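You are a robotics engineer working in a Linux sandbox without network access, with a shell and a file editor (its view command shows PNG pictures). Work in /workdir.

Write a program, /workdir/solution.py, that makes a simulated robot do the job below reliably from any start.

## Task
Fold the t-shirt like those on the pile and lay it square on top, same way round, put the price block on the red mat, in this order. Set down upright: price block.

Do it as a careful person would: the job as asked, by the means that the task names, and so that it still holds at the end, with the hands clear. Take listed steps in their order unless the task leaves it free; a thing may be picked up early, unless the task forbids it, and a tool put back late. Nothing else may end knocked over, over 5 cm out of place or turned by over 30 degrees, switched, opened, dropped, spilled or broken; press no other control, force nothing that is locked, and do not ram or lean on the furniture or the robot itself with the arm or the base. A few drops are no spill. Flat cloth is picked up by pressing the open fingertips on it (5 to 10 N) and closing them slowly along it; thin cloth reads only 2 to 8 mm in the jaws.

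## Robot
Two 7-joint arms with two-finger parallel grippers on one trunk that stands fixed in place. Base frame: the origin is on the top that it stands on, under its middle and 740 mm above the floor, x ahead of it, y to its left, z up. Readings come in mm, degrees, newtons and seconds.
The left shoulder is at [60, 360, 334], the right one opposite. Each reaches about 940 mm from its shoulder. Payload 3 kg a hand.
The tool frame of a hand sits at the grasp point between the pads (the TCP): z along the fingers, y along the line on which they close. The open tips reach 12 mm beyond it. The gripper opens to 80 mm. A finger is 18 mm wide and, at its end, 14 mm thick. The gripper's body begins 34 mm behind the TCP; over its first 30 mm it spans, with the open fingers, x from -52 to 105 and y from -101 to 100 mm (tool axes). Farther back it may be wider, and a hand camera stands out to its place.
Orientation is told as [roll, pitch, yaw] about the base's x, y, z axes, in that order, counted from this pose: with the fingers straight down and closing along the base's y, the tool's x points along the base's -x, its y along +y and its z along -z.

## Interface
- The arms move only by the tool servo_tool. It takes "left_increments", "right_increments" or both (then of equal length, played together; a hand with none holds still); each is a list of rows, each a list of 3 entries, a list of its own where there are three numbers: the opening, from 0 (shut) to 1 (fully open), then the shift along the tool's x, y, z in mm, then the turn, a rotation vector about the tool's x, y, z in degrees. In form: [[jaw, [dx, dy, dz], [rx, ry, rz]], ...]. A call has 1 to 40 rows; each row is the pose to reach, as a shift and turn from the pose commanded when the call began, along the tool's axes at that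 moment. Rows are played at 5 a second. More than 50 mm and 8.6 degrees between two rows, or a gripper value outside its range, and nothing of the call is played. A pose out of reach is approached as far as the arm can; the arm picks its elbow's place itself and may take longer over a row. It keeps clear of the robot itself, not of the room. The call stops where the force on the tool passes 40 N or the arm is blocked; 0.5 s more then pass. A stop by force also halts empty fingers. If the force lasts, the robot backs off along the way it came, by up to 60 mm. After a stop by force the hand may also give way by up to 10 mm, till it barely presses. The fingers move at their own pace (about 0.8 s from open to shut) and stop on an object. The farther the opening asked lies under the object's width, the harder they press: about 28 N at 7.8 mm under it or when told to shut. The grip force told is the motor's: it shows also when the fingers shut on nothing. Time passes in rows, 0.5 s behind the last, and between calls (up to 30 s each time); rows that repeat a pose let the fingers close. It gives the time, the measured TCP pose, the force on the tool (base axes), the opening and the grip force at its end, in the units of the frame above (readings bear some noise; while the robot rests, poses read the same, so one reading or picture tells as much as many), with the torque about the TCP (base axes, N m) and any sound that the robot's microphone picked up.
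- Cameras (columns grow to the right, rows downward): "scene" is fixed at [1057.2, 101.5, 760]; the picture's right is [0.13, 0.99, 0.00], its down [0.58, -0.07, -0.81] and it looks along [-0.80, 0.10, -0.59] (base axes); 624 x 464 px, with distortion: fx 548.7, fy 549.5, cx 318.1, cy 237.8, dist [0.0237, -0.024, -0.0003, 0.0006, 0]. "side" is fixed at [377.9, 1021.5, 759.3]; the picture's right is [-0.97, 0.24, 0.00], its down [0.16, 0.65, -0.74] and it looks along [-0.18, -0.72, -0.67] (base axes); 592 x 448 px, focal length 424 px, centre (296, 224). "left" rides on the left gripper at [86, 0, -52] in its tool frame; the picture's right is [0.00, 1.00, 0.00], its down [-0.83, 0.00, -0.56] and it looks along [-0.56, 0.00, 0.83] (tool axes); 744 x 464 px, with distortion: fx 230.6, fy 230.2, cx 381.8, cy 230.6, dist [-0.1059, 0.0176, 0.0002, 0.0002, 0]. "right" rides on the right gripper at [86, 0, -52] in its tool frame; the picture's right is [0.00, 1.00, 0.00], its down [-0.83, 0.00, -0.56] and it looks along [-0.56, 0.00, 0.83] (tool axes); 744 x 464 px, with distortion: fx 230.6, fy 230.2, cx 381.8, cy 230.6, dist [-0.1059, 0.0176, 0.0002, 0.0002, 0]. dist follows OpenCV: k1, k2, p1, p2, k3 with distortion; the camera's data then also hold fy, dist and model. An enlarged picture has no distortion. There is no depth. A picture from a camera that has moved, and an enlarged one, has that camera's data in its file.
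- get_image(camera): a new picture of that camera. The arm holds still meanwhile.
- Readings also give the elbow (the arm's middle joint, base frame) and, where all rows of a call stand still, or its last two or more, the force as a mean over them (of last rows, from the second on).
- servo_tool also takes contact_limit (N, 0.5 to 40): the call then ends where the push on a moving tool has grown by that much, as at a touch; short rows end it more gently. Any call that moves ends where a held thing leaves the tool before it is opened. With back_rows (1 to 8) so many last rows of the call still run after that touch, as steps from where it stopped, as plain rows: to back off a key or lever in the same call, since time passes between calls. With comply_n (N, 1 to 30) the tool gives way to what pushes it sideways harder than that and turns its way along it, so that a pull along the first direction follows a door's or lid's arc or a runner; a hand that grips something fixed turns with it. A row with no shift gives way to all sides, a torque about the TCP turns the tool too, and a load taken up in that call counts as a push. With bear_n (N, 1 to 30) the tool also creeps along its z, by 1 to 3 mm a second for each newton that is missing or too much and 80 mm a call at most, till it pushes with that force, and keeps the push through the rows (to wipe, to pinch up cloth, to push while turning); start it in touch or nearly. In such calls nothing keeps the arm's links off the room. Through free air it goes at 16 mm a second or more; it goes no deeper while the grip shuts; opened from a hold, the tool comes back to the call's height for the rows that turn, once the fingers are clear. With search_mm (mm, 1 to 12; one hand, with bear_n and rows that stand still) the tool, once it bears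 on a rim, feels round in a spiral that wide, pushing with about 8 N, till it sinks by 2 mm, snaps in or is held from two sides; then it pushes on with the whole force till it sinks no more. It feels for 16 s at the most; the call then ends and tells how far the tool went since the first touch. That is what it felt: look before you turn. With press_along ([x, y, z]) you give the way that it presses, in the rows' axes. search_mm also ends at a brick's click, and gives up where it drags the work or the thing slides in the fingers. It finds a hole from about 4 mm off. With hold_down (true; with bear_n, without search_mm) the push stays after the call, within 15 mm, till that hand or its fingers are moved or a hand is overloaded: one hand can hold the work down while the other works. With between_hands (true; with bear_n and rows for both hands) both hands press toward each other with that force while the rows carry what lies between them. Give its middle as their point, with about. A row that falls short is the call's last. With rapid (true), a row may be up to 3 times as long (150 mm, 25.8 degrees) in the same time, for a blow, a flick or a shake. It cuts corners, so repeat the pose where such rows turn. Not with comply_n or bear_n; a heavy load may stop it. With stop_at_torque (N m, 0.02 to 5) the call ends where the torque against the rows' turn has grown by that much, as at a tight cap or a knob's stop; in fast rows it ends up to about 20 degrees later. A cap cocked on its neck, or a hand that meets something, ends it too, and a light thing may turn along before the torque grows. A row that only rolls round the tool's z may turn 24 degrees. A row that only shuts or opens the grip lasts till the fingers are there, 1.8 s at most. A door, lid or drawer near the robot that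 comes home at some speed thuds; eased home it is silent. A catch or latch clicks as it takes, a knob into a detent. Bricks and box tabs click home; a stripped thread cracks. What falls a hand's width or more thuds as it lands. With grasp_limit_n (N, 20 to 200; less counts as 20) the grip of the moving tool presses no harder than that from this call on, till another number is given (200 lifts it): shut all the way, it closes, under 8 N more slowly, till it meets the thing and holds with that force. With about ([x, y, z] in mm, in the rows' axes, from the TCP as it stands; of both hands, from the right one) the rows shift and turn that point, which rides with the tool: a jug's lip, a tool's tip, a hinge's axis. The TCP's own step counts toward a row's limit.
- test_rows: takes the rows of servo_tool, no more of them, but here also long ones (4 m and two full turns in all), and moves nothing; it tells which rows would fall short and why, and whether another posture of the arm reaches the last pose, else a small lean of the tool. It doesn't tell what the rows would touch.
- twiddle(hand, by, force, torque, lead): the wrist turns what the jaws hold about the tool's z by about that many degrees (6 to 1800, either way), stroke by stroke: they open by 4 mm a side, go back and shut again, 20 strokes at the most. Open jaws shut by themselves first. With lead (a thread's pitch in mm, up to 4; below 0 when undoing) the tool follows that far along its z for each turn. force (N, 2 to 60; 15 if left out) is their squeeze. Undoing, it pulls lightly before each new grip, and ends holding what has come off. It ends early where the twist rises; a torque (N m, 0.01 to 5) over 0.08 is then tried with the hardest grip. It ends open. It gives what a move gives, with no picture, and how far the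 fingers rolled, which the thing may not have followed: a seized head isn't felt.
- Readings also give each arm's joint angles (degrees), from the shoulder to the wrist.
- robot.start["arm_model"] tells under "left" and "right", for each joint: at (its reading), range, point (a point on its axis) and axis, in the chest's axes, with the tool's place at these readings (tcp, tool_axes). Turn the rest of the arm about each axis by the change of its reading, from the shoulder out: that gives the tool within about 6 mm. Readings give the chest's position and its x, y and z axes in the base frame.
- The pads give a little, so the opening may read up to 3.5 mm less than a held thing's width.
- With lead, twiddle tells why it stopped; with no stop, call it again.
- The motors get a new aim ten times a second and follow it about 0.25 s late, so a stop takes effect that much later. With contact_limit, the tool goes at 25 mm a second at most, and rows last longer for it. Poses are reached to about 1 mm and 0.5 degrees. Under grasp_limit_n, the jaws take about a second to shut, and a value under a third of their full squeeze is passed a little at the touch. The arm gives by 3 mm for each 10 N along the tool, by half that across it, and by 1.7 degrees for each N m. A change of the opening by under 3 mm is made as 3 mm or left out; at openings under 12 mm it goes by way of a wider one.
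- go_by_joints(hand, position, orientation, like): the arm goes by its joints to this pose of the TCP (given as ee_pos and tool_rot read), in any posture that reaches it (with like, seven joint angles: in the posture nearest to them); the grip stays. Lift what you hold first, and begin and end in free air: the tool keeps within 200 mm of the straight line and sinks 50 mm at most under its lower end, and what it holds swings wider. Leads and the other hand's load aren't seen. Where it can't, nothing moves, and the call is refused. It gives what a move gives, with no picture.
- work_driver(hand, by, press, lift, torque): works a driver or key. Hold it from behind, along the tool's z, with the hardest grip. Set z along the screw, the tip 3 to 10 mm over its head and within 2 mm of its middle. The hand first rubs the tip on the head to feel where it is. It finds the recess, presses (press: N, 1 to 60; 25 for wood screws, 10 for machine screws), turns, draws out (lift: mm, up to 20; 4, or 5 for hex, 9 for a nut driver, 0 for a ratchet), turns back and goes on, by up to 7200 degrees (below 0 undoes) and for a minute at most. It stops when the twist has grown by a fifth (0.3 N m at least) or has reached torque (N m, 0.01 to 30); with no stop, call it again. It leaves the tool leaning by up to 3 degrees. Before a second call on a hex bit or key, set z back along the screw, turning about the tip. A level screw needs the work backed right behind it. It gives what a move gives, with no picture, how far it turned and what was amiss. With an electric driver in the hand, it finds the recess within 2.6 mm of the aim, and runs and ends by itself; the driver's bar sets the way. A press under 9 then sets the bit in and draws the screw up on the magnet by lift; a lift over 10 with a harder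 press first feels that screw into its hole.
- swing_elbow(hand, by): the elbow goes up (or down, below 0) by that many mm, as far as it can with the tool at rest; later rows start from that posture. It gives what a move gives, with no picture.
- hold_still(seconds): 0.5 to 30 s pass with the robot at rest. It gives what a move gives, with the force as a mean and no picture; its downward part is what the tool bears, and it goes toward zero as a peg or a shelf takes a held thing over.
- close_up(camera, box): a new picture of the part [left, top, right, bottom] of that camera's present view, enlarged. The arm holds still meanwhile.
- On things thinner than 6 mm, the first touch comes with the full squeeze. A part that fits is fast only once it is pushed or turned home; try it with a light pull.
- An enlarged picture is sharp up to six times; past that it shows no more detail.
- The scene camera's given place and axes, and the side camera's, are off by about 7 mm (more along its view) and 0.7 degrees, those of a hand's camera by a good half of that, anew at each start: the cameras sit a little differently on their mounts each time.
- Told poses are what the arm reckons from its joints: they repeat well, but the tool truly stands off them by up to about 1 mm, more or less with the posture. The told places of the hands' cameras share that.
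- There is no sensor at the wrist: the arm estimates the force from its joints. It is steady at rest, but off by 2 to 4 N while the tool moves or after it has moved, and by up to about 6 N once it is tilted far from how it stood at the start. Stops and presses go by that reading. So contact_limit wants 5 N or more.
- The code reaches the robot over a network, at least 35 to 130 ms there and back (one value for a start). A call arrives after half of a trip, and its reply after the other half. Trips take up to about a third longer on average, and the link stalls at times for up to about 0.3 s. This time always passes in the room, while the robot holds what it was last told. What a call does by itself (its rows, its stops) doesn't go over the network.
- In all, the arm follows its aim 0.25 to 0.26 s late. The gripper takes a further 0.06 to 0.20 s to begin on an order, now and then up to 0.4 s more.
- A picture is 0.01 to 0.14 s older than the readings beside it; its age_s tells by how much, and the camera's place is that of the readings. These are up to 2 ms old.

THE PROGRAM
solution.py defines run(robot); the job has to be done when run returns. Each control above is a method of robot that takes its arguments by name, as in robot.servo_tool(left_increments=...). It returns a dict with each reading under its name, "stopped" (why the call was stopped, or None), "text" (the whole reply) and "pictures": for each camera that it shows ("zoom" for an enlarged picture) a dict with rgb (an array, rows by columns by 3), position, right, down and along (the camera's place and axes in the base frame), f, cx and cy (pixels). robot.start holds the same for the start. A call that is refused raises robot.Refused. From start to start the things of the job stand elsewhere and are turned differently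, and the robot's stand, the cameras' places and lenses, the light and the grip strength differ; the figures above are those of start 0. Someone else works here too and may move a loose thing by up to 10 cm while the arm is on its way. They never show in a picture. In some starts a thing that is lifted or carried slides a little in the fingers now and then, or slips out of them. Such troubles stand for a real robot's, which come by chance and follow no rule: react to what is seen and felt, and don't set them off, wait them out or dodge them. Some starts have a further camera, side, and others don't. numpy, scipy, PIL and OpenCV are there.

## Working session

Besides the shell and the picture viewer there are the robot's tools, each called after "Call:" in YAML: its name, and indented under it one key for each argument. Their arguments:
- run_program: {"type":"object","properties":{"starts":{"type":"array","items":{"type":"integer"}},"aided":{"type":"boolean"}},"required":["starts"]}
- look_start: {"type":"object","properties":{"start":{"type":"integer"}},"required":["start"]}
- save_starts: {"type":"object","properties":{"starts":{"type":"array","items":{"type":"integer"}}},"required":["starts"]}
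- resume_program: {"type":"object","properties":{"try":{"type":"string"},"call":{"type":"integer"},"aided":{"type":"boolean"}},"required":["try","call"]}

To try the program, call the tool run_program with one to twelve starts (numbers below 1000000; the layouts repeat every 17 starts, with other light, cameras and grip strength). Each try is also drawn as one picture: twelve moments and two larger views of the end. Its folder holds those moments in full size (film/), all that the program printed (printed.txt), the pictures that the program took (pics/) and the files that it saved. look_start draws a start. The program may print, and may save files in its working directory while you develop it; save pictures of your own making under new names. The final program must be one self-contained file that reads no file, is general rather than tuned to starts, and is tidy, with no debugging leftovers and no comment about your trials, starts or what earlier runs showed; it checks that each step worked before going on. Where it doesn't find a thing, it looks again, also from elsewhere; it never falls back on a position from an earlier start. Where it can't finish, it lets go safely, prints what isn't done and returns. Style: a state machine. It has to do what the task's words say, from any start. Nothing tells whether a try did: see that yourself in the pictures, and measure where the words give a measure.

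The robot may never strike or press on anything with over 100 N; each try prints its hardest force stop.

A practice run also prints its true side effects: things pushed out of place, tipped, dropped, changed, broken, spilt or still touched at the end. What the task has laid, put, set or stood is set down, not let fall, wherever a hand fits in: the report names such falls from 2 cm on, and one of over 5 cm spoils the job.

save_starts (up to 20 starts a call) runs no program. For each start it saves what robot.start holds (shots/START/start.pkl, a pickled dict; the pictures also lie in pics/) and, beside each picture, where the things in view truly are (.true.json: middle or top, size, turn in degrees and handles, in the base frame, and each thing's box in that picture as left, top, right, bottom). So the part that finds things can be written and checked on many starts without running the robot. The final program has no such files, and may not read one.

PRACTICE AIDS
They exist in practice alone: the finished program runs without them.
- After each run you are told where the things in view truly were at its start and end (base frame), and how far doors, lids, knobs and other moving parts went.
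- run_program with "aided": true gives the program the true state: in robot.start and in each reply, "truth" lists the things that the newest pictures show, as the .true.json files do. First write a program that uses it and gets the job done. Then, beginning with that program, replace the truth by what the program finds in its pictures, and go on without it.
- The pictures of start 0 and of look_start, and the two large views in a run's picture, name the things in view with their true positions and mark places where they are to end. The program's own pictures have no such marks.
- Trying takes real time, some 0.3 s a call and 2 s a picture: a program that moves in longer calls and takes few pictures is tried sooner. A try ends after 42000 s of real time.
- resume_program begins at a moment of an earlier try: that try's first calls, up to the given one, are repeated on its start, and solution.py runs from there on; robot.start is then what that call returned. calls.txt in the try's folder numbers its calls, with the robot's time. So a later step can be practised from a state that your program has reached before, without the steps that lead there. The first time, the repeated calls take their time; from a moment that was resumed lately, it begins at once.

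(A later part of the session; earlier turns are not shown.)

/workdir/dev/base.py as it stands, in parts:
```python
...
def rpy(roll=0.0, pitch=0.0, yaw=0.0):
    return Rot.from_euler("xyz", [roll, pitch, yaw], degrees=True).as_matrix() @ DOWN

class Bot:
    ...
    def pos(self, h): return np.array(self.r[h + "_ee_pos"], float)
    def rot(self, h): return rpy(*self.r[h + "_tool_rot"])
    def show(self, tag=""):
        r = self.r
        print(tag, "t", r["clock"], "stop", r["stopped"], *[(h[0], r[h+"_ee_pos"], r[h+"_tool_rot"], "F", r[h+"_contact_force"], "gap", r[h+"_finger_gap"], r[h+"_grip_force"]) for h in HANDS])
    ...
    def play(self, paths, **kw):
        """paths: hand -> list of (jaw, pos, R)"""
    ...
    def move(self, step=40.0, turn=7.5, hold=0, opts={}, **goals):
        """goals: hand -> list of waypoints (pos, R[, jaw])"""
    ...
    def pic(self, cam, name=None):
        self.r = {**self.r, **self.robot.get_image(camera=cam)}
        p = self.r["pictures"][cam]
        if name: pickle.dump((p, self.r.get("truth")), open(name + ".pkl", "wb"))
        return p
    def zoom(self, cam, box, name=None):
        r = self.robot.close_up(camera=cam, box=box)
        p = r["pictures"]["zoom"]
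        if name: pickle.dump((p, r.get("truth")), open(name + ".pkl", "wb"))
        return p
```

View /workdir/runs/002_start0/film.png

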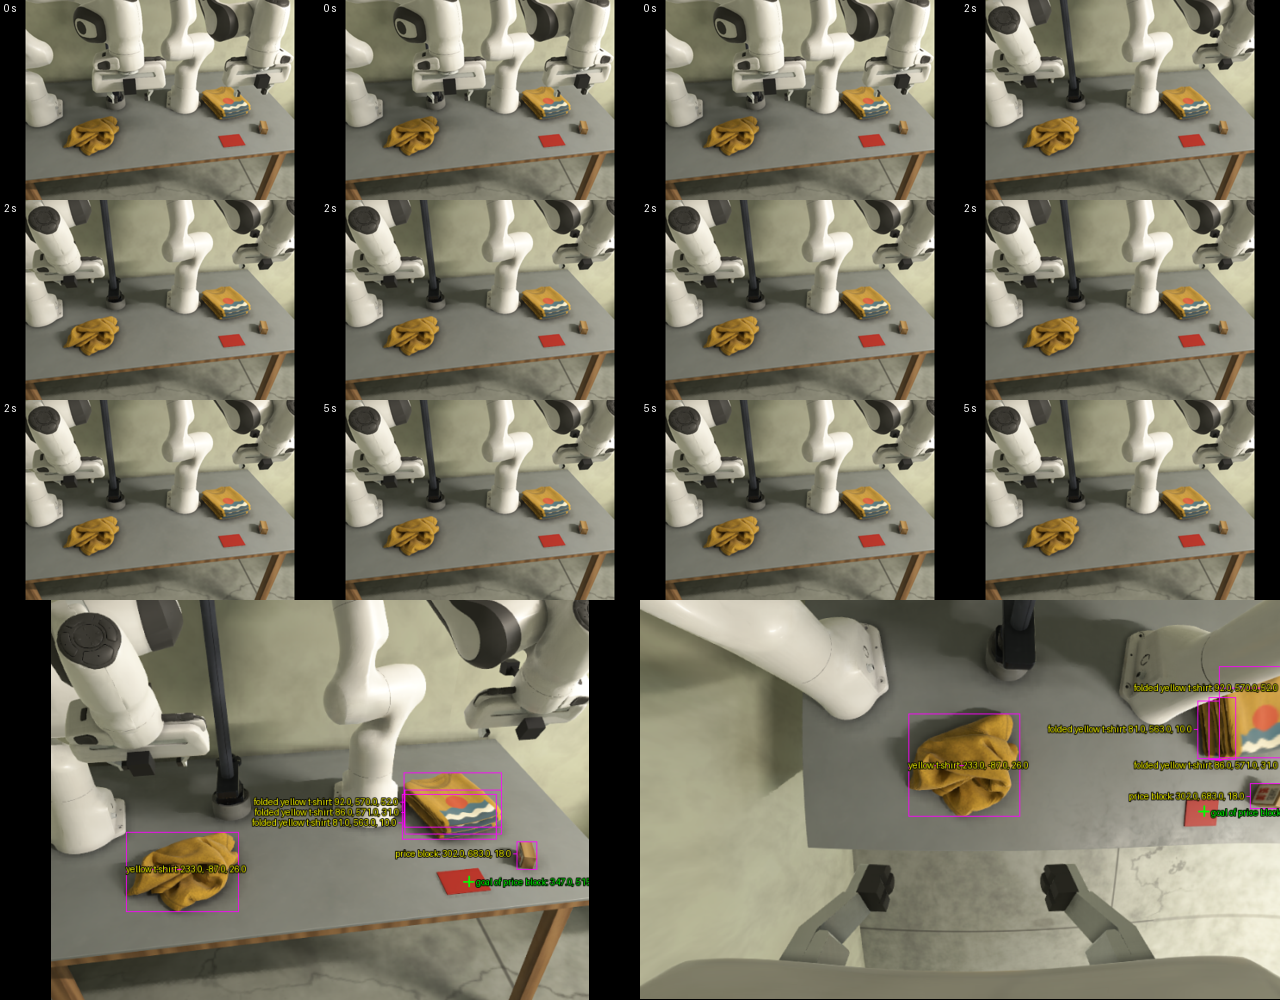

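View /workdir/runs/002_start0/pics/005_zoom.png

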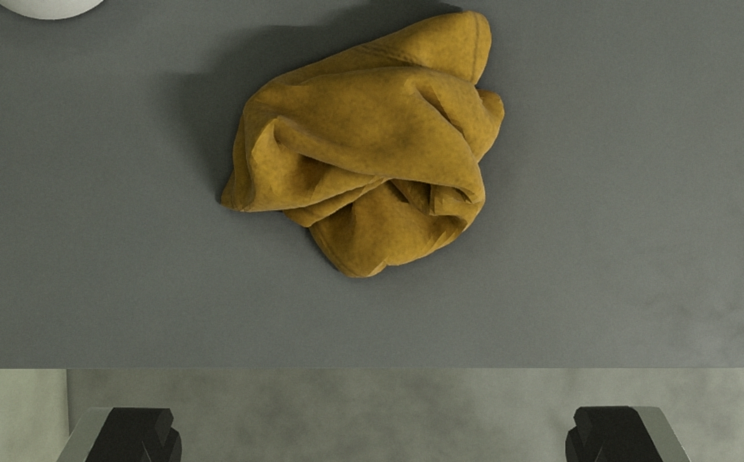

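View /workdir/runs/002_start0/pics/003_left.png

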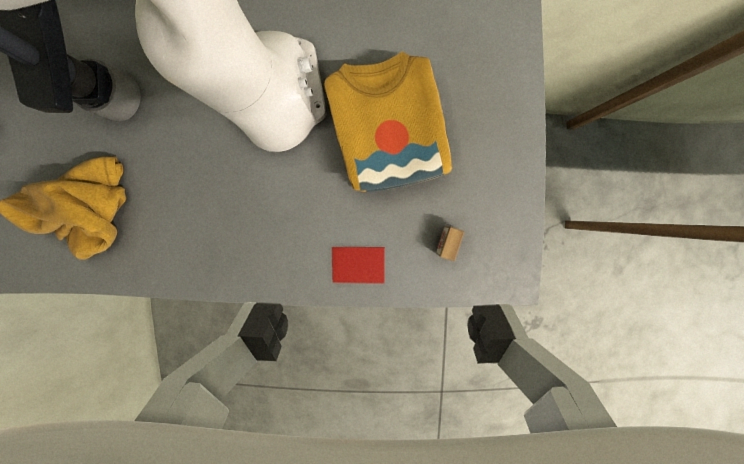

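```bash
cd /workdir; cat runs/002_start0/pics/005_zoom.json; cat > dev/geo.py <<'EOF'
import cv2, numpy as np, json, pickle
def load(path):
    d=json.load(open(path.replace('.png','.json')))
    d={k:(np.array(v) if isinstance(v,list) else v) for k,v in d.items()}
    d['rgb']=cv2.imread(path)[:,:,::-1].copy()
    return d
def project(pic,P):
    d=np.asarray(P,float)-pic['position']
    z=d@pic['along']; ok=z>1; z=np.where(ok,z,1)
    x=d@pic['right']/z; y=d@pic['down']/z
    r2=x*x+y*y
    if 'dist' in pic and pic['dist'] is not None:
        k1,k2,p1,p2,k3=pic['dist']
        ok&=r2<(8 if pic['f']<300 else 1.0)
        s=1+k1*r2+k2*r2**2+k3*r2**3
        x,y=x*s+2*p1*x*y+p2*(r2+2*x*x), y*s+p1*(r2+2*y*y)+2*p2*x*y
    u=pic['f']*x+pic['cx']; v=pic.get('fy',pic['f'])*y+pic['cy']
    return np.stack([np.where(ok,u,-1e4),np.where(ok,v,-1e4)],-1)
def ortho(pic,x0,x1,y0,y1,z=0,res=1.0):
    X,Y=np.meshgrid(np.arange(x0,x1,res),np.arange(y0,y1,res),indexing='ij')
    uv=project(pic,np.stack([X,Y,np.full_like(X,z,dtype=float)],-1)).astype(np.float32)
    return cv2.remap(pic['rgb'],uv[...,0],uv[...,1],cv2.INTER_CUBIC)
def grid(im,x0,y0,res,step=100):
    im=im.copy()
    for x in range(int(np.ceil(x0/step))*step,int(x0+im.shape[0]*res),step):
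        r=int((x-x0)/res); im[r,::3]=(0,255,255); cv2.putText(im,str(x),(2,r-2),0,0.4,(255,0,0),1)
    for y in range(int(np.ceil(y0/step))*step,int(y0+im.shape[1]*res),step):
        c=int((y-y0)/res); im[::3,c]=(0,255,255); cv2.putText(im,str(y),(c+2,12),0,0.4,(255,0,0),1)
    return im
def save(name,rgb): cv2.imwrite(name,np.ascontiguousarray(rgb[:,:,::-1]))
def tile(ims,n):
    h=max(i.shape[0] for i in ims); w=max(i.shape[1] for i in ims)
    ims=[np.pad(i,((0,h-i.shape[0]),(0,w-i.shape[1]),(0,0))) for i in ims]
    while len(ims)%n: ims.append(np.zeros_like(ims[0]))
    return np.vstack([np.hstack(ims[i:i+n]) for i in range(0,len(ims),n)])
EOF
cd dev; python3 -c "
from geo import *
ims=[]
for i in range(17):
    o=None
    for c in ['scene','side']:
        p=load(f'../shots/{i}/pics/000_{c}.png')
        a=ortho(p,-400,700,-1000,1100,0,5)
        o=a if o is None else np.where((o.sum(-1)==0)[...,None],a,o)
    o=grid(o,-400,-1000,5,200); cv2.putText(o,str(i),(30,200),0,1,(255,255,0),2); ims.append(o)
save('/tmp/o.png',tile(ims,4))
"
```

```text
{"position": [280.8, -89.8, 437.6], "right": [-0.0006, 1.0, -0.0001], "down": [0.9969, 0.0006, 0.079], "along": [0.079, -0.0001, -0.9969], "f": 504.6, "cx": 376.5, "cy": 232.4, "age_s": 0.128}
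```

View /tmp/o.png

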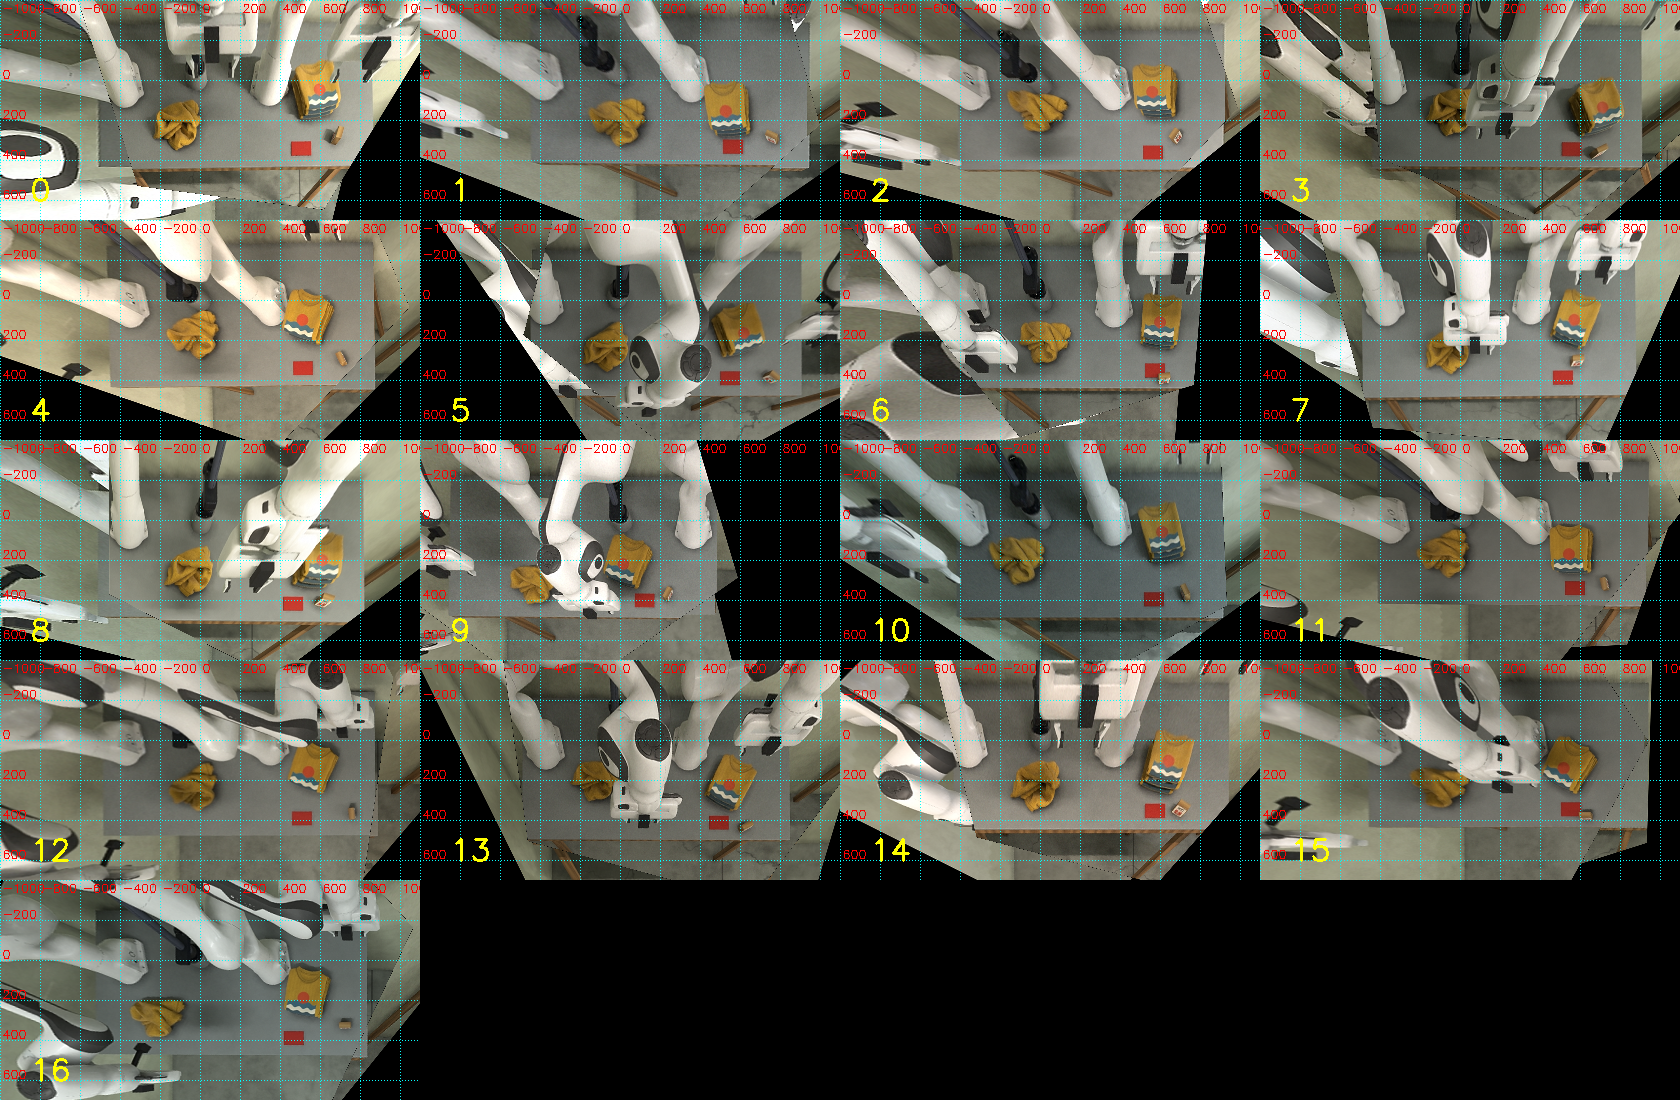

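```bash
cd /workdir && cat >> dev/base.py <<'EOF'
    def shirt(self):
        return [t for t in self.r["truth"] if t["name"]=="yellow t-shirt"][0]
    def pinch(self, hands, jaw=0.5, force=7):
        """hands: hand -> (xy, R)"""
        self.move(**{h:([p[0],p[1],90],R,jaw) for h,(p,R) in hands.items()})
        self.move(**{h:([p[0],p[1],25],R,jaw) for h,(p,R) in hands.items()}, step=30)
        self.show("above")
        for h,(p,R) in hands.items():
            self.move(**{h:([p[0],p[1],5],R,jaw)}, step=4, opts=dict(contact_limit=6))
            self.show("touch")
        self.play({h:[(jaw*(1-i/8),self.pos(h),self.rot(h)) for i in range(1,9)]+[(0,self.pos(h),self.rot(h))]*2 for h in hands}, bear_n=force)
        self.show("closed")
EOF
cat > dev/e2.py <<'EOF'
def run(robot):
    b = Bot(robot)
    t=time.time()
    b.move(right=([300,-150,250], rpy(0,0,0)), left=([330,250,300], rpy(0,0,0)))
    b.pinch({"left":([150,-20],rpy(0,0,-60))}, jaw=0.5)
    print("real", time.time()-t); t=time.time()
    b.pic("left"); b.pic("scene")
    b.move(left=([150,-20,200],None), right=([330,-400,300],None))
    b.show(); b.pic("scene"); print(b.shirt())
    print("real", time.time()-t); t=time.time()
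    b.move(left=([300,0,650],None), hold=5)
    b.show(); b.pic("scene"); print(b.shirt()); b.pic("side"); b.pic("left")
    print("real", time.time()-t); t=time.time()
    b.move(right=([330,-400,350],rpy(0,-50,90)))
    b.show(); b.pic("right"); print(b.shirt())
    print("real", time.time()-t); t=time.time()
EOF
cat dev/base.py dev/e2.py > solution.py
```

```text
(no output)
```

Call:
run_program:
  starts: [0]
  aided: true

```text
start 0: the program ran to its end; ended at 26 s after 15 calls; force stops 0; side effects: shop tee is still touched; picture: runs/003_start0/film.png
truly, at the start (base frame, mm): yellow t-shirt middle [233.0, -87.0, 26.0], its own corners (two of the hem, then the upper outer ends) [[215.0, -82.0, 1.0], [254.0, -136.0, 1.0], [279.0, -170.0, 5.0], [161.0, -20.0, 1.0]], the middle of its top edge [244.0, -201.0, 1.0], 24% lying open; price block middle [302.0, 683.0, 18.0], turned -17.0 degrees; red mat top [347.0, 515.0, 3.0], turned 90.0 degrees
truly, at the end (base frame, mm): yellow t-shirt middle [314.0, -22.0, 432.0], its own corners (two of the hem, then the upper outer ends) [[245.0, 15.0, 372.0], [381.0, -5.0, 216.0], [307.0, -82.0, 231.0], [295.0, 1.0, 627.0]], the middle of its top edge [247.0, 9.0, 455.0], 12% lying open; price block middle [302.0, 683.0, 18.0], turned -17.0 degrees; red mat top [347.0, 515.0, 3.0], turned 90.0 degrees
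 40.0, 0.1) ('r', [300.2, -150.0, 249.3], [0.0, 0.0, 0.0], 'F', [-0.9, 0.2, 2.2], 'gap', 79.9, 0.1)
STOPPED stopped in row 4 (left hand): the force on the tool changed by as much as was asked; the commanded pose now lies on the row's line, as far along as the tool got
touch t 7.4 stop stopped in row 4 (left hand): the force on the tool changed by as much as was asked; the commanded pose now lies on the row's line, as far along as the tool got ('l', [150.3, -20.9, 17.1], [0.0, -0.1, -60.0], 'F', [-1.0, 0.6, 4.7], 'gap', 40.0, 0.0) ('r', [300.2, -150.0, 249.3], [0.0, 0.0, 0.0], 'F', [-0.9, 0.2, 2.0], 'gap', 79.9, 0.2)
closed t 16.1 stop None ('l', [150.7, -20.5, 17.1], [-0.2, -0.1, -60.0], 'F', [-1.1, 0.3, 6.8], 'gap', 5.9, 6.2) ('r', [300.2, -149.9, 249.3], [0.0, 0.0, 0.0], 'F', [-0.7, 0.0, 2.0], 'gap', 79.9, 0.1)
real 103.73939371109009
 t 18.2 stop None ('l', [150.0, -19.6, 198.4], [-0.2, -0.2, -60.0], 'F', [-1.4, -0.6, 0.8], 'gap', 5.5, 5.3) ('r', [328.8, -399.9, 299.7], [0.3, 0.0, 0.0], 'F', [-0.5, -1.0, 0.3], 'gap', 79.9, 0.1)
{'name': 'yellow t-shirt', 'centre': [222.0, -80.0, 62.0], 'corners': [[345.0, -103.0, 4.0], [288.0, -2.0, 36.0], [133.0, 3.0, 196.0], [202.0, -185.0, 2.0]], 'top_z': 213.0, 'own_corners': [[211.0, -82.0, 1.0], [254.0, -135.0, 1.0], [280.0, -167.0, 7.0], [143.0, -18.0, 176.0]], 'lies_open': 0.2, 'neck': [183.0, -136.0, 21.0]}
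real 19.35001826286316
 t 22.2 stop None ('l', [302.5, -0.2, 649.2], [-0.2, -0.1, -59.9], 'F', [0.5, -0.7, 1.6], 'gap', 5.5, 5.2) ('r', [329.2, -399.8, 299.8], [0.0, 0.0, 0.0], 'F', [-0.9, -0.6, 0.0], 'gap', 79.9, 0.0)
{'name': 'yellow t-shirt', 'centre': [316.0, -22.0, 432.0], 'corners': [[397.0, -6.0, 219.0], [367.0, 63.0, 290.0], [226.0, 9.0, 404.0], [290.0, -86.0, 316.0]], 'top_z': 663.0, 'own_corners': [[248.0, 17.0, 372.0], [386.0, -4.0, 217.0], [309.0, -83.0, 231.0], [295.0, 1.0, 627.0]], 'lies_open': 0.12, 'neck': [249.0, 9.0, 454.0]}
real 26.9693500995636
 t 25.8 stop None ('l', [302.4, -0.1, 649.4], [-0.2, -0.1, -59.9], 'F', [0.3, -0.8, 1.8], 'gap', 5.5, 5.3) ('r', [330.3, -400.7, 349.9], [-0.3, -50.3, 90.3], 'F', [-1.6, -2.0, 1.4], 'gap', 79.9, 0.0)
{'name': 'yellow t-shirt', 'centre': [314.0, -22.0, 432.0], 'corners': [[392.0, -6.0, 218.0], [363.0, 62.0, 289.0], [223.0, 8.0, 405.0], [322.0, -97.0, 246.0]], 'top_z': 663.0, 'own_corners': [[245.0, 15.0, 373.0], [381.0, -5.0, 217.0], [307.0, -82.0, 231.0], [295.0, 1.0, 627.0]], 'lies_open': 0.12, 'neck': [247.0, 9.0, 455.0]}
real 18.869384288787842
```

```bash
cd /workdir; d=$(ls -d runs/* | tail -1); cat $d/printed.txt; ls $d/pics
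```

```text
above t 6.0 stop None ('l', [149.6, -20.8, 24.4], [-0.1, -0.1, -60.0], 'F', [-0.7, 0.7, 1.4], 'gap', 40.0, 0.1) ('r', [300.2, -150.0, 249.3], [0.0, 0.0, 0.0], 'F', [-0.9, 0.2, 2.2], 'gap', 79.9, 0.1)
STOPPED stopped in row 4 (left hand): the force on the tool changed by as much as was asked; the commanded pose now lies on the row's line, as far along as the tool got
touch t 7.4 stop stopped in row 4 (left hand): the force on the tool changed by as much as was asked; the commanded pose now lies on the row's line, as far along as the tool got ('l', [150.3, -20.9, 17.1], [0.0, -0.1, -60.0], 'F', [-1.0, 0.6, 4.7], 'gap', 40.0, 0.0) ('r', [300.2, -150.0, 249.3], [0.0, 0.0, 0.0], 'F', [-0.9, 0.2, 2.0], 'gap', 79.9, 0.2)
closed t 16.1 stop None ('l', [150.7, -20.5, 17.1], [-0.2, -0.1, -60.0], 'F', [-1.1, 0.3, 6.8], 'gap', 5.9, 6.2) ('r', [300.2, -149.9, 249.3], [0.0, 0.0, 0.0], 'F', [-0.7, 0.0, 2.0], 'gap', 79.9, 0.1)
real 103.73939371109009
 t 18.2 stop None ('l', [150.0, -19.6, 198.4], [-0.2, -0.2, -60.0], 'F', [-1.4, -0.6, 0.8], 'gap', 5.5, 5.3) ('r', [328.8, -399.9, 299.7], [0.3, 0.0, 0.0], 'F', [-0.5, -1.0, 0.3], 'gap', 79.9, 0.1)
{'name': 'yellow t-shirt', 'centre': [222.0, -80.0, 62.0], 'corners': [[345.0, -103.0, 4.0], [288.0, -2.0, 36.0], [133.0, 3.0, 196.0], [202.0, -185.0, 2.0]], 'top_z': 213.0, 'own_corners': [[211.0, -82.0, 1.0], [254.0, -135.0, 1.0], [280.0, -167.0, 7.0], [143.0, -18.0, 176.0]], 'lies_open': 0.2, 'neck': [183.0, -136.0, 21.0]}
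real 19.35001826286316
 t 22.2 stop None ('l', [302.5, -0.2, 649.2], [-0.2, -0.1, -59.9], 'F', [0.5, -0.7, 1.6], 'gap', 5.5, 5.2) ('r', [329.2, -399.8, 299.8], [0.0, 0.0, 0.0], 'F', [-0.9, -0.6, 0.0], 'gap', 79.9, 0.0)
{'name': 'yellow t-shirt', 'centre': [316.0, -22.0, 432.0], 'corners': [[397.0, -6.0, 219.0], [367.0, 63.0, 290.0], [226.0, 9.0, 404.0], [290.0, -86.0, 316.0]], 'top_z': 663.0, 'own_corners': [[248.0, 17.0, 372.0], [386.0, -4.0, 217.0], [309.0, -83.0, 231.0], [295.0, 1.0, 627.0]], 'lies_open': 0.12, 'neck': [249.0, 9.0, 454.0]}
real 26.9693500995636
 t 25.8 stop None ('l', [302.4, -0.1, 649.4], [-0.2, -0.1, -59.9], 'F', [0.3, -0.8, 1.8], 'gap', 5.5, 5.3) ('r', [330.3, -400.7, 349.9], [-0.3, -50.3, 90.3], 'F', [-1.6, -2.0, 1.4], 'gap', 79.9, 0.0)
{'name': 'yellow t-shirt', 'centre': [314.0, -22.0, 432.0], 'corners': [[392.0, -6.0, 218.0], [363.0, 62.0, 289.0], [223.0, 8.0, 405.0], [322.0, -97.0, 246.0]], 'top_z': 663.0, 'own_corners': [[245.0, 15.0, 373.0], [381.0, -5.0, 217.0], [307.0, -82.0, 231.0], [295.0, 1.0, 627.0]], 'lies_open': 0.12, 'neck': [247.0, 9.0, 455.0]}
real 18.869384288787842
000_left.json
000_left.png
000_right.json
000_right.png
000_scene.json
000_scene.png
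000_side.json
000_side.png
008_left.json
008_left.png
009_scene.json
009_scene.png
011_scene.json
011_scene.png
013_scene.json
013_scene.png
014_side.json
014_side.png
015_left.json
015_left.png
017_right.json
017_right.png
```

```bash
cd /workdir/dev; cat > sheet.py <<'EOF'
import sys,glob,os
from geo import *
d=sorted(glob.glob('/workdir/runs/'+sys.argv[1]+'*'))[-1]
pat=sys.argv[2] if len(sys.argv)>2 else 'pics/*.png'
n=int(sys.argv[3]) if len(sys.argv)>3 else 3
sc=float(sys.argv[4]) if len(sys.argv)>4 else 0.8
lo=int(sys.argv[5]) if len(sys.argv)>5 else 0
hi=int(sys.argv[6]) if len(sys.argv)>6 else 1000
fs=[f for f in sorted(glob.glob(d+'/'+pat)) if not os.path.basename(f).startswith('000_')][lo:hi]
ims=[]
for f in fs:
    im=cv2.imread(f)[:,:,::-1]; im=cv2.resize(im,None,fx=sc,fy=sc,interpolation=cv2.INTER_AREA).copy()
    cv2.putText(im,os.path.basename(f)[:-4],(5,18),0,0.55,(255,0,255),2); ims.append(im)
save('/tmp/s.png',tile(ims,n)); print(d,len(fs))
EOF
python3 sheet.py 003
```

```text
/workdir/runs/003_start0 7
```

View /tmp/s.png

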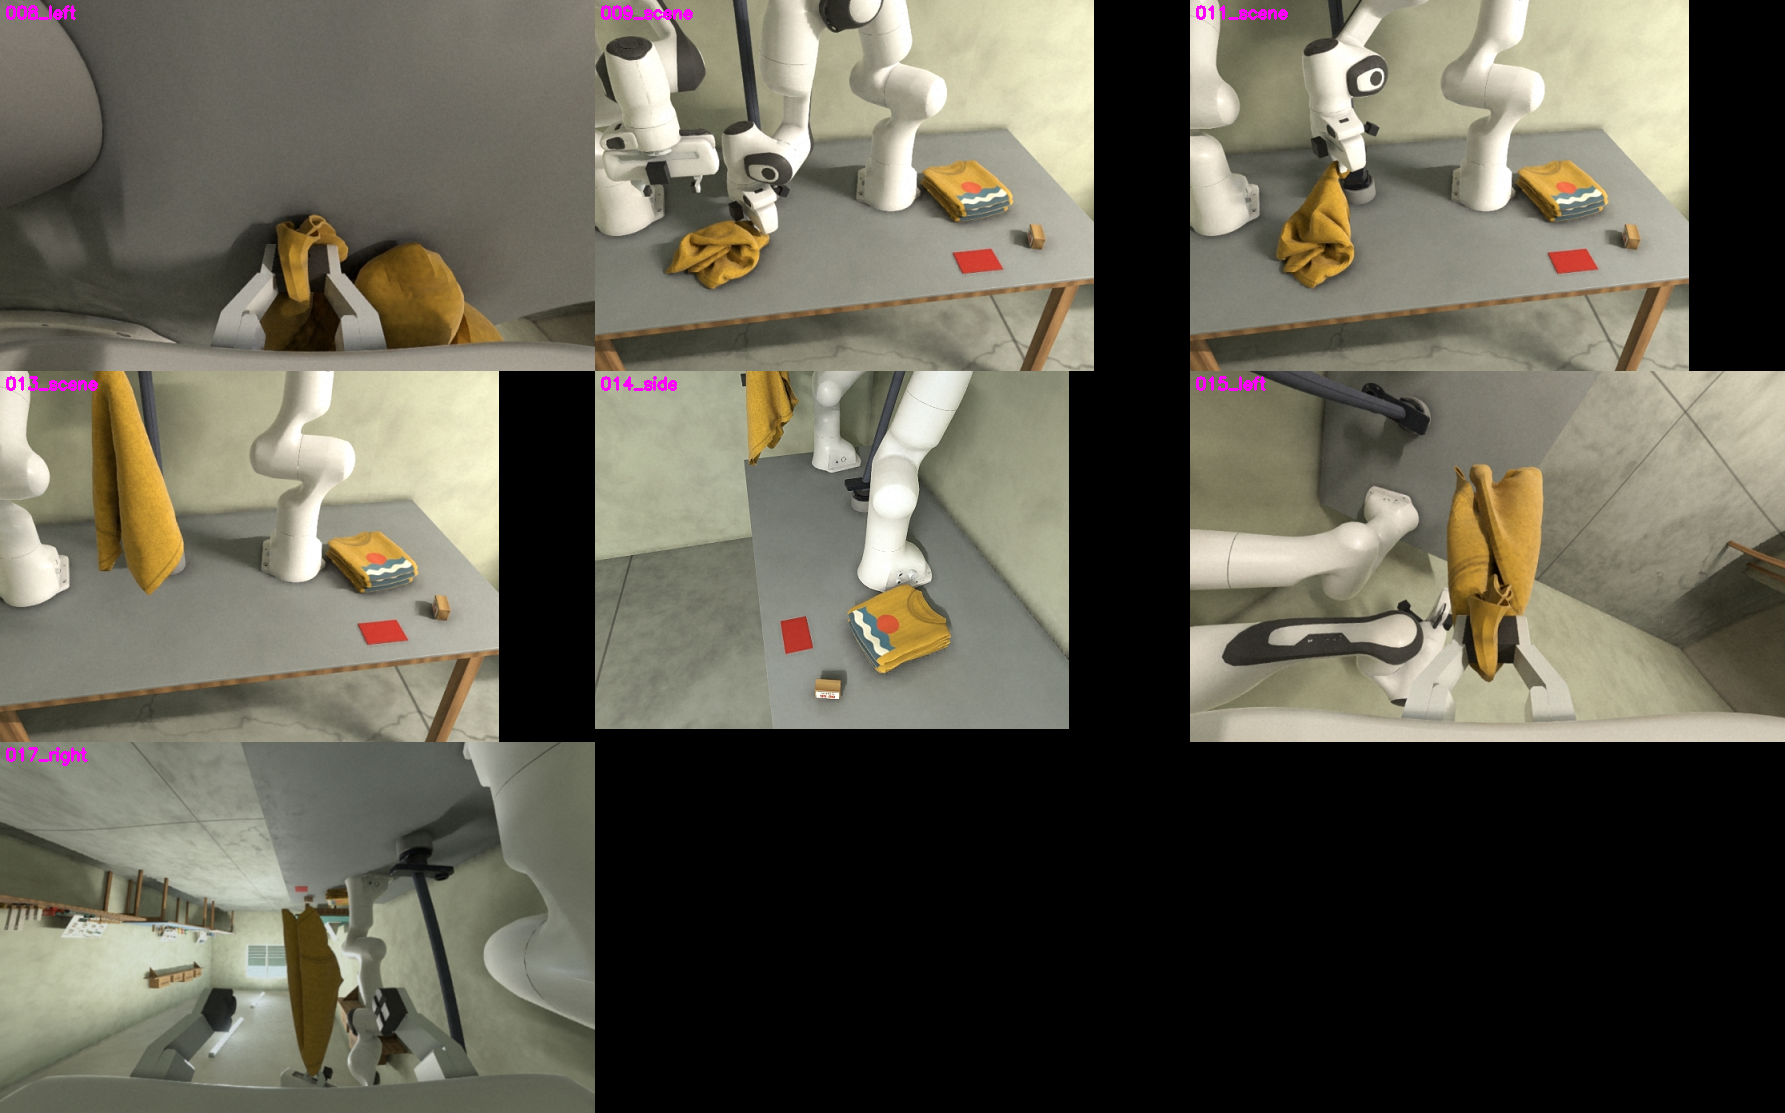

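Call:
save_starts:
  starts: [17,18,26,34,43,1000,5003,999999]

```text
shots/17: start.pkl, pics/000_scene.true.json, pics/000_right.true.json, pics/000_left.true.json, pics/000_side.true.json
shots/18: start.pkl, pics/000_scene.true.json, pics/000_right.true.json, pics/000_left.true.json, pics/000_side.true.json
shots/26: start.pkl, pics/000_scene.true.json, pics/000_right.true.json, pics/000_left.true.json, pics/000_side.true.json
shots/34: start.pkl, pics/000_scene.true.json, pics/000_right.true.json, pics/000_left.true.json, pics/000_side.true.json
shots/43: start.pkl, pics/000_scene.true.json, pics/000_right.true.json, pics/000_left.true.json, pics/000_side.true.json
shots/1000: start.pkl, pics/000_scene.true.json, pics/000_right.true.json, pics/000_left.true.json, pics/000_side.true.json
shots/5003: start.pkl, pics/000_scene.true.json, pics/000_right.true.json, pics/000_left.true.json, pics/000_side.true.json
shots/999999: start.pkl, pics/000_scene.true.json, pics/000_right.true.json, pics/000_left.true.json, pics/000_side.true.json
```

```bash
cd /workdir; which gcc g++ cc clang tcc rustc go as ld; python3 -V; python3 -c "
import pkgutil; print([m.name for m in pkgutil.iter_modules() if 'site-packages' in str(m.module_finder) or 'dist-packages' in str(m.module_finder)])"; python3 -c "
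import json,pickle,glob
for i in [17, 18, 26, 34, 43, 1000, 5003, 999999]:
    d=pickle.load(open(f'shots/{i}/start.pkl','rb'))
    print(i,i%17,'cams',list(d['pictures']),'scene',d['pictures']['scene']['position'],'L',d['left_ee_pos'],'R',d['right_ee_pos'])
    seen={}
    for f in glob.glob(f'shots/{i}/pics/*.true.json'):
        for t in json.load(open(f))['things']:
            t.pop('box',None); seen[t['name']]=t
    for t in seen.values(): print('   ',{k:v for k,v in t.items() if k in ('name','centre','top','yaw','neck','top_z','lies_open')})
"; lscpu | head -20
```

```text
Python 3.13.15
['OpenGL', 'PIL', 'absl', 'etils', 'fsspec', 'glfw', 'importlib_resources', 'mujoco', 'numpy', 'scipy', 'typing_extensions', 'zipp']
17 0 cams ['scene', 'right', 'left', 'side'] scene [ 461.2 1112.4  725.7] L [193.0, 758.1, 305.4] R [558.3, 45.0, 324.0]
    {'name': 'yellow t-shirt', 'centre': [233.0, -87.0, 26.0], 'top_z': 73.0, 'lies_open': 0.24, 'neck': [244.0, -201.0, 1.0]}
    {'name': 'price block', 'centre': [302.0, 683.0, 18.0], 'yaw': -17.0}
    {'name': 'red mat', 'top': [347.0, 515.0, 3.0], 'yaw': 90.0}
    {'name': 'folded yellow t-shirt', 'centre': [81.0, 563.0, 10.0], 'yaw': 101.0}
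18 1 cams ['scene', 'right', 'left', 'side'] scene [ 628.4 1423.1  887.1] L [68.6, 779.6, 298.3] R [552.1, 92.2, 313.6]
    {'name': 'yellow t-shirt', 'centre': [241.0, 34.0, 26.0], 'top_z': 73.0, 'lies_open': 0.24, 'neck': [242.0, -81.0, 1.0]}
    {'name': 'price block', 'centre': [311.0, 762.0, 18.0], 'yaw': -114.0}
    {'name': 'red mat', 'top': [347.0, 565.0, 3.0], 'yaw': 90.0}
    {'name': 'folded yellow t-shirt', 'centre': [180.0, 554.0, 10.0], 'yaw': 94.0}
26 9 cams ['scene', 'right', 'left', 'side'] scene [1091.4  326.2 1095.9] L [655.9, 5.8, 309.9] R [407.4, -509.8, 330.1]
    {'name': 'yellow t-shirt', 'centre': [315.0, -424.0, 26.0], 'top_z': 73.0, 'lies_open': 0.24, 'neck': [298.0, -538.0, 1.0]}
    {'name': 'price block', 'centre': [372.0, 234.0, 18.0], 'yaw': -26.0}
    {'name': 'red mat', 'top': [397.0, 115.0, 3.0], 'yaw': 90.0}
34 0 cams ['scene', 'right', 'left', 'side'] scene [318.  992.9 921.7] L [68.7, 779.6, 300.1] R [549.2, 109.6, 354.1]
    {'name': 'yellow t-shirt', 'centre': [233.0, -87.0, 26.0], 'top_z': 73.0, 'lies_open': 0.24, 'neck': [244.0, -201.0, 1.0]}
    {'name': 'price block', 'centre': [302.0, 684.0, 18.0], 'yaw': -17.0}
    {'name': 'red mat', 'top': [347.0, 515.0, 3.0], 'yaw': 90.0}
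    {'name': 'folded yellow t-shirt', 'centre': [81.0, 563.0, 10.0], 'yaw': 101.0}
43 9 cams ['scene', 'right', 'left', 'side'] scene [451.5 409.2 885.6] L [525.0, -54.9, 338.3] R [377.1, -408.9, 291.4]
    {'name': 'yellow t-shirt', 'centre': [315.0, -424.0, 26.0], 'top_z': 73.0, 'lies_open': 0.24, 'neck': [298.0, -538.0, 1.0]}
    {'name': 'price block', 'centre': [372.0, 234.0, 18.0], 'yaw': -26.0}
    {'name': 'red mat', 'top': [397.0, 115.0, 3.0], 'yaw': 90.0}
    {'name': 'folded yellow t-shirt', 'centre': [219.0, 45.0, 31.0], 'yaw': 72.0}
1000 14 cams ['scene', 'right', 'left', 'side'] scene [ 993.5 -141.   756.9] L [328.1, 488.5, 331.1] R [538.2, 31.4, 349.5]
    {'name': 'yellow t-shirt', 'centre': [238.0, -13.0, 26.0], 'top_z': 73.0, 'lies_open': 0.24, 'neck': [238.0, -128.0, 1.0]}
    {'name': 'price block', 'centre': [355.0, 675.0, 18.0], 'yaw': -122.0}
    {'name': 'red mat', 'top': [347.0, 565.0, 3.0], 'yaw': 90.0}
    {'name': 'folded yellow t-shirt', 'centre': [142.0, 597.0, 10.0], 'yaw': 73.0}
5003 5 cams ['scene', 'right', 'left', 'side'] scene [1185.8 1075.8  881.2] L [418.5, 519.4, 365.3] R [555.6, 71.8, 359.2]
    {'name': 'yellow t-shirt', 'centre': [248.0, -52.0, 26.0], 'top_z': 73.0, 'lies_open': 0.24, 'neck': [280.0, -162.0, 1.0]}
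    {'name': 'price block', 'centre': [399.0, 756.0, 18.0], 'yaw': -127.0}
    {'name': 'red mat', 'top': [397.0, 565.0, 3.0], 'yaw': 90.0}
    {'name': 'folded yellow t-shirt', 'centre': [167.0, 570.0, 10.0], 'yaw': 106.0}
999999 8 cams ['scene', 'right', 'left', 'side'] scene [978.2 670.3 668.3] L [426.3, 519.5, 354.3] R [527.5, 31.2, 291.2]
    {'name': 'yellow t-shirt', 'centre': [254.0, -52.0, 26.0], 'top_z': 73.0, 'lies_open': 0.24, 'neck': [268.0, -166.0, 1.0]}
    {'name': 'price block', 'centre': [396.0, 600.0, 18.0], 'yaw': 73.0}
    {'name': 'red mat', 'top': [397.0, 465.0, 3.0], 'yaw': 90.0}
    {'name': 'folded yellow t-shirt', 'centre': [203.0, 551.0, 10.0], 'yaw': 85.0}which: no gcc in (/usr/local/sbin:/usr/local/bin:/usr/sbin:/usr/bin:/sbin:/bin)
which: no g++ in (/usr/local/sbin:/usr/local/bin:/usr/sbin:/usr/bin:/sbin:/bin)
which: no cc in (/usr/local/sbin:/usr/local/bin:/usr/sbin:/usr/bin:/sbin:/bin)
which: no clang in (/usr/local/sbin:/usr/local/bin:/usr/sbin:/usr/bin:/sbin:/bin)
which: no tcc in (/usr/local/sbin:/usr/local/bin:/usr/sbin:/usr/bin:/sbin:/bin)
which: no rustc in (/usr/local/sbin:/usr/local/bin:/usr/sbin:/usr/bin:/sbin:/bin)
which: no go in (/usr/local/sbin:/usr/local/bin:/usr/sbin:/usr/bin:/sbin:/bin)
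which: no as in (/usr/local/sbin:/usr/local/bin:/usr/sbin:/usr/bin:/sbin:/bin)
which: no ld in (/usr/local/sbin:/usr/local/bin:/usr/sbin:/usr/bin:/sbin:/bin)
bash: lscpu: command not found
```

```bash
cd /workdir/dev; python3 -c "
from geo import *
p=load('../runs/002_start0/pics/005_zoom.png')
im=cv2.resize(p['rgb'],None,fx=3,fy=3,interpolation=cv2.INTER_CUBIC)
im=(255*(im/255.)**0.7).astype(np.uint8)
for n,q in zip(['h0','h1','s2','s3','neck'],[[215.0, -82.0, 1.0], [254.0, -136.0, 1.0], [279.0, -170.0, 5.0], [161.0, -20.0, 1.0],[244.0, -201.0, 1.0]]):
    u=(project(p,q)*3+1).astype(int); cv2.circle(im,tuple(u),5,(255,0,0),2); cv2.putText(im,n,tuple(u+8),0,0.7,(255,0,0),2)
save('/tmp/s.png',im[:900,550:1650])
"
```

```text
(no output)
```

View /tmp/s.png

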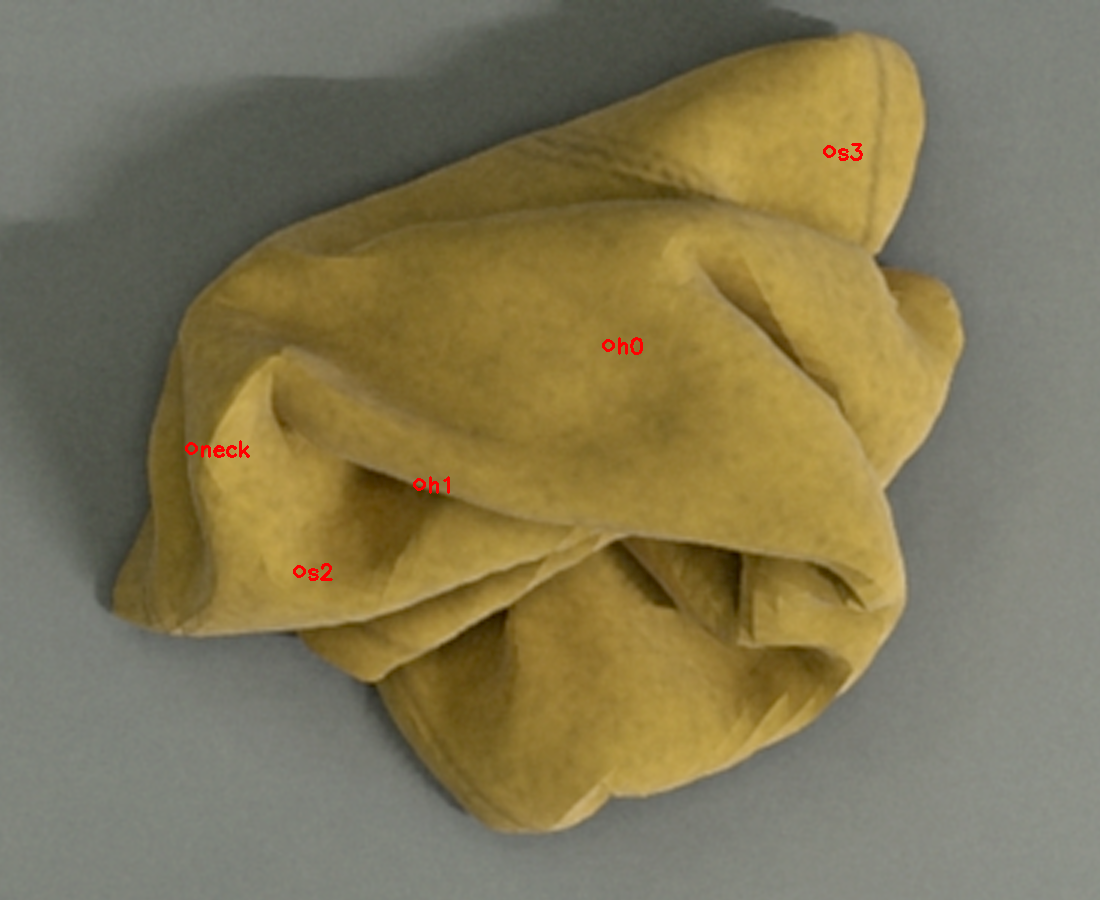

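```bash
cd /workdir && python3 - <<'EOF'
s=open('dev/base.py').read()
i=s.index('    def pinch(')
s=s[:i]+'''    def pinch(self, hands, jaw=0.5, z=14.5, rows=6):
        """hands: hand -> (xy, R)"""
        self.move(**{h:[([p[0],p[1],90],R,jaw),([p[0],p[1],30],R,jaw)] for h,(p,R) in hands.items()})
        self.move(**{h:([p[0],p[1],z],R,jaw) for h,(p,R) in hands.items()}, step=8)
        self.show("touch")
        self.play({h:[(jaw*(1-i/rows),np.array([p[0],p[1],z+0.1*(i%2)]),R) for i in range(1,rows+1)]+[(0,np.array([p[0],p[1],z]),R)] for h,(p,R) in hands.items()})
        self.show("closed")
    def top(self, hand="left", name=None, at=(300,0,400)):
        other = "right" if hand=="left" else "left"
        s = 1 if other=="left" else -1
        self.move(**{hand:(at,rpy(0,30,0)), other:([420,400*s,350],rpy(0,0,0))})
        self.pic(hand); self.zoom(hand,[200,90,560,330]); print(self.shirt())
'''
open('dev/base.py','w').write(s)
EOF
cat > dev/e3.py <<'EOF'
def run(robot):
    b = Bot(robot)
    t=time.time()
    sx=robot.start["pictures"]["scene"]["position"][0]
    mode={1057:"a",461:"b",318:"c"}.get(int(sx),"d"); print(mode)
    b.move(right=([330,-300,300], rpy(0,0,0)), left=([330,250,300], rpy(0,0,0)))
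    if mode=="c":
        b.pinch({"left":([150,-20],rpy(0,0,0)),"right":([275,-195],rpy(0,0,0))}, jaw=0.5)
        b.move(left=[([170,-20,150],None),([450,120,400],None)],right=[([275,-195,150],None),([450,-120,400],None)],hold=5)
        b.show(); b.pic("scene"); b.pic("side"); print(b.shirt())
        b.move(left=[([450,120,300],None),([100,120,30],None)],right=[([450,-120,300],None),([100,-120,30],None)],step=30)
        b.move(left=(None,None,0.5),right=(None,None,0.5),hold=1)
        b.move(left=([100,120,150],None),right=([100,-120,150],None))
        b.top()
        print("real", time.time()-t); return
    b.pinch({"left":([150,-20],rpy(0,0,-60))}, jaw=0.5)
    b.move(left=[([150,-20,200],None),([300,0,650],None)],right=[([330,-300,300],None),([330,-350,300],rpy(0,-75,90))], hold=5)
    b.show(); b.pic("scene"); print(b.shirt()); b.pic("right")
    if mode=="b":
        b.move(right=([420,-450,350],rpy(0,0,0)))
        b.move(left=[([300,-200,450],None),([300,230,40],None)],step=30)
        b.pic("scene"); print(b.shirt())
        b.move(right=([330,-80,400],rpy(0,30,0)))
        b.pic("right"); b.zoom("right",[200,90,560,330]); print(b.shirt())
        print("real", time.time()-t); return
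    c=np.array(b.shirt()["own_corners"][2 if mode=="a" else 1])
    R=rpy(0,-75,90)
    g=c+[0,5,15 if mode=="a" else 25]
    b.move(right=[(g-R[:,2]*100,R,1.0),(g,R,1.0)],step=30)
    b.pic("right")
    b.move(right=(g,R,0.0),hold=1); b.show("air")
    b.pic("right"); print(b.shirt())
    w=175 if mode=="a" else 190
    b.move(left=[([430,100,550],rpy(0,0,-30)),([480,w,420],rpy(0,0,0))],right=[([430,-150,330],rpy(0,-40,60)),([480,-w,420],rpy(0,0,0))],hold=5)
    b.show(); b.pic("scene"); b.pic("side"); print(b.shirt())
    b.move(left=[([480,w,200],None),([100,w,30],None)],right=[([480,-w,200],None),([100,-w,30],None)],step=30)
    b.show(); print(b.shirt())
    b.move(left=(None,None,0.5),right=(None,None,0.5),hold=1)
    b.move(left=([130,w,200],None),right=([130,-w,200],None))
    b.top()
    print("real", time.time()-t)
EOF
sed -i 's/\[100,w,30\]/[200,w-20,30]/; s/\[100,-w,30\]/[200,-w+20,30]/; s/\[130,w,200\]/[230,w-20,200]/; s/\[130,-w,200\]/[230,-w+20,200]/' dev/e3.py
cat dev/base.py dev/e3.py > solution.py
```

```text
(no output)
```

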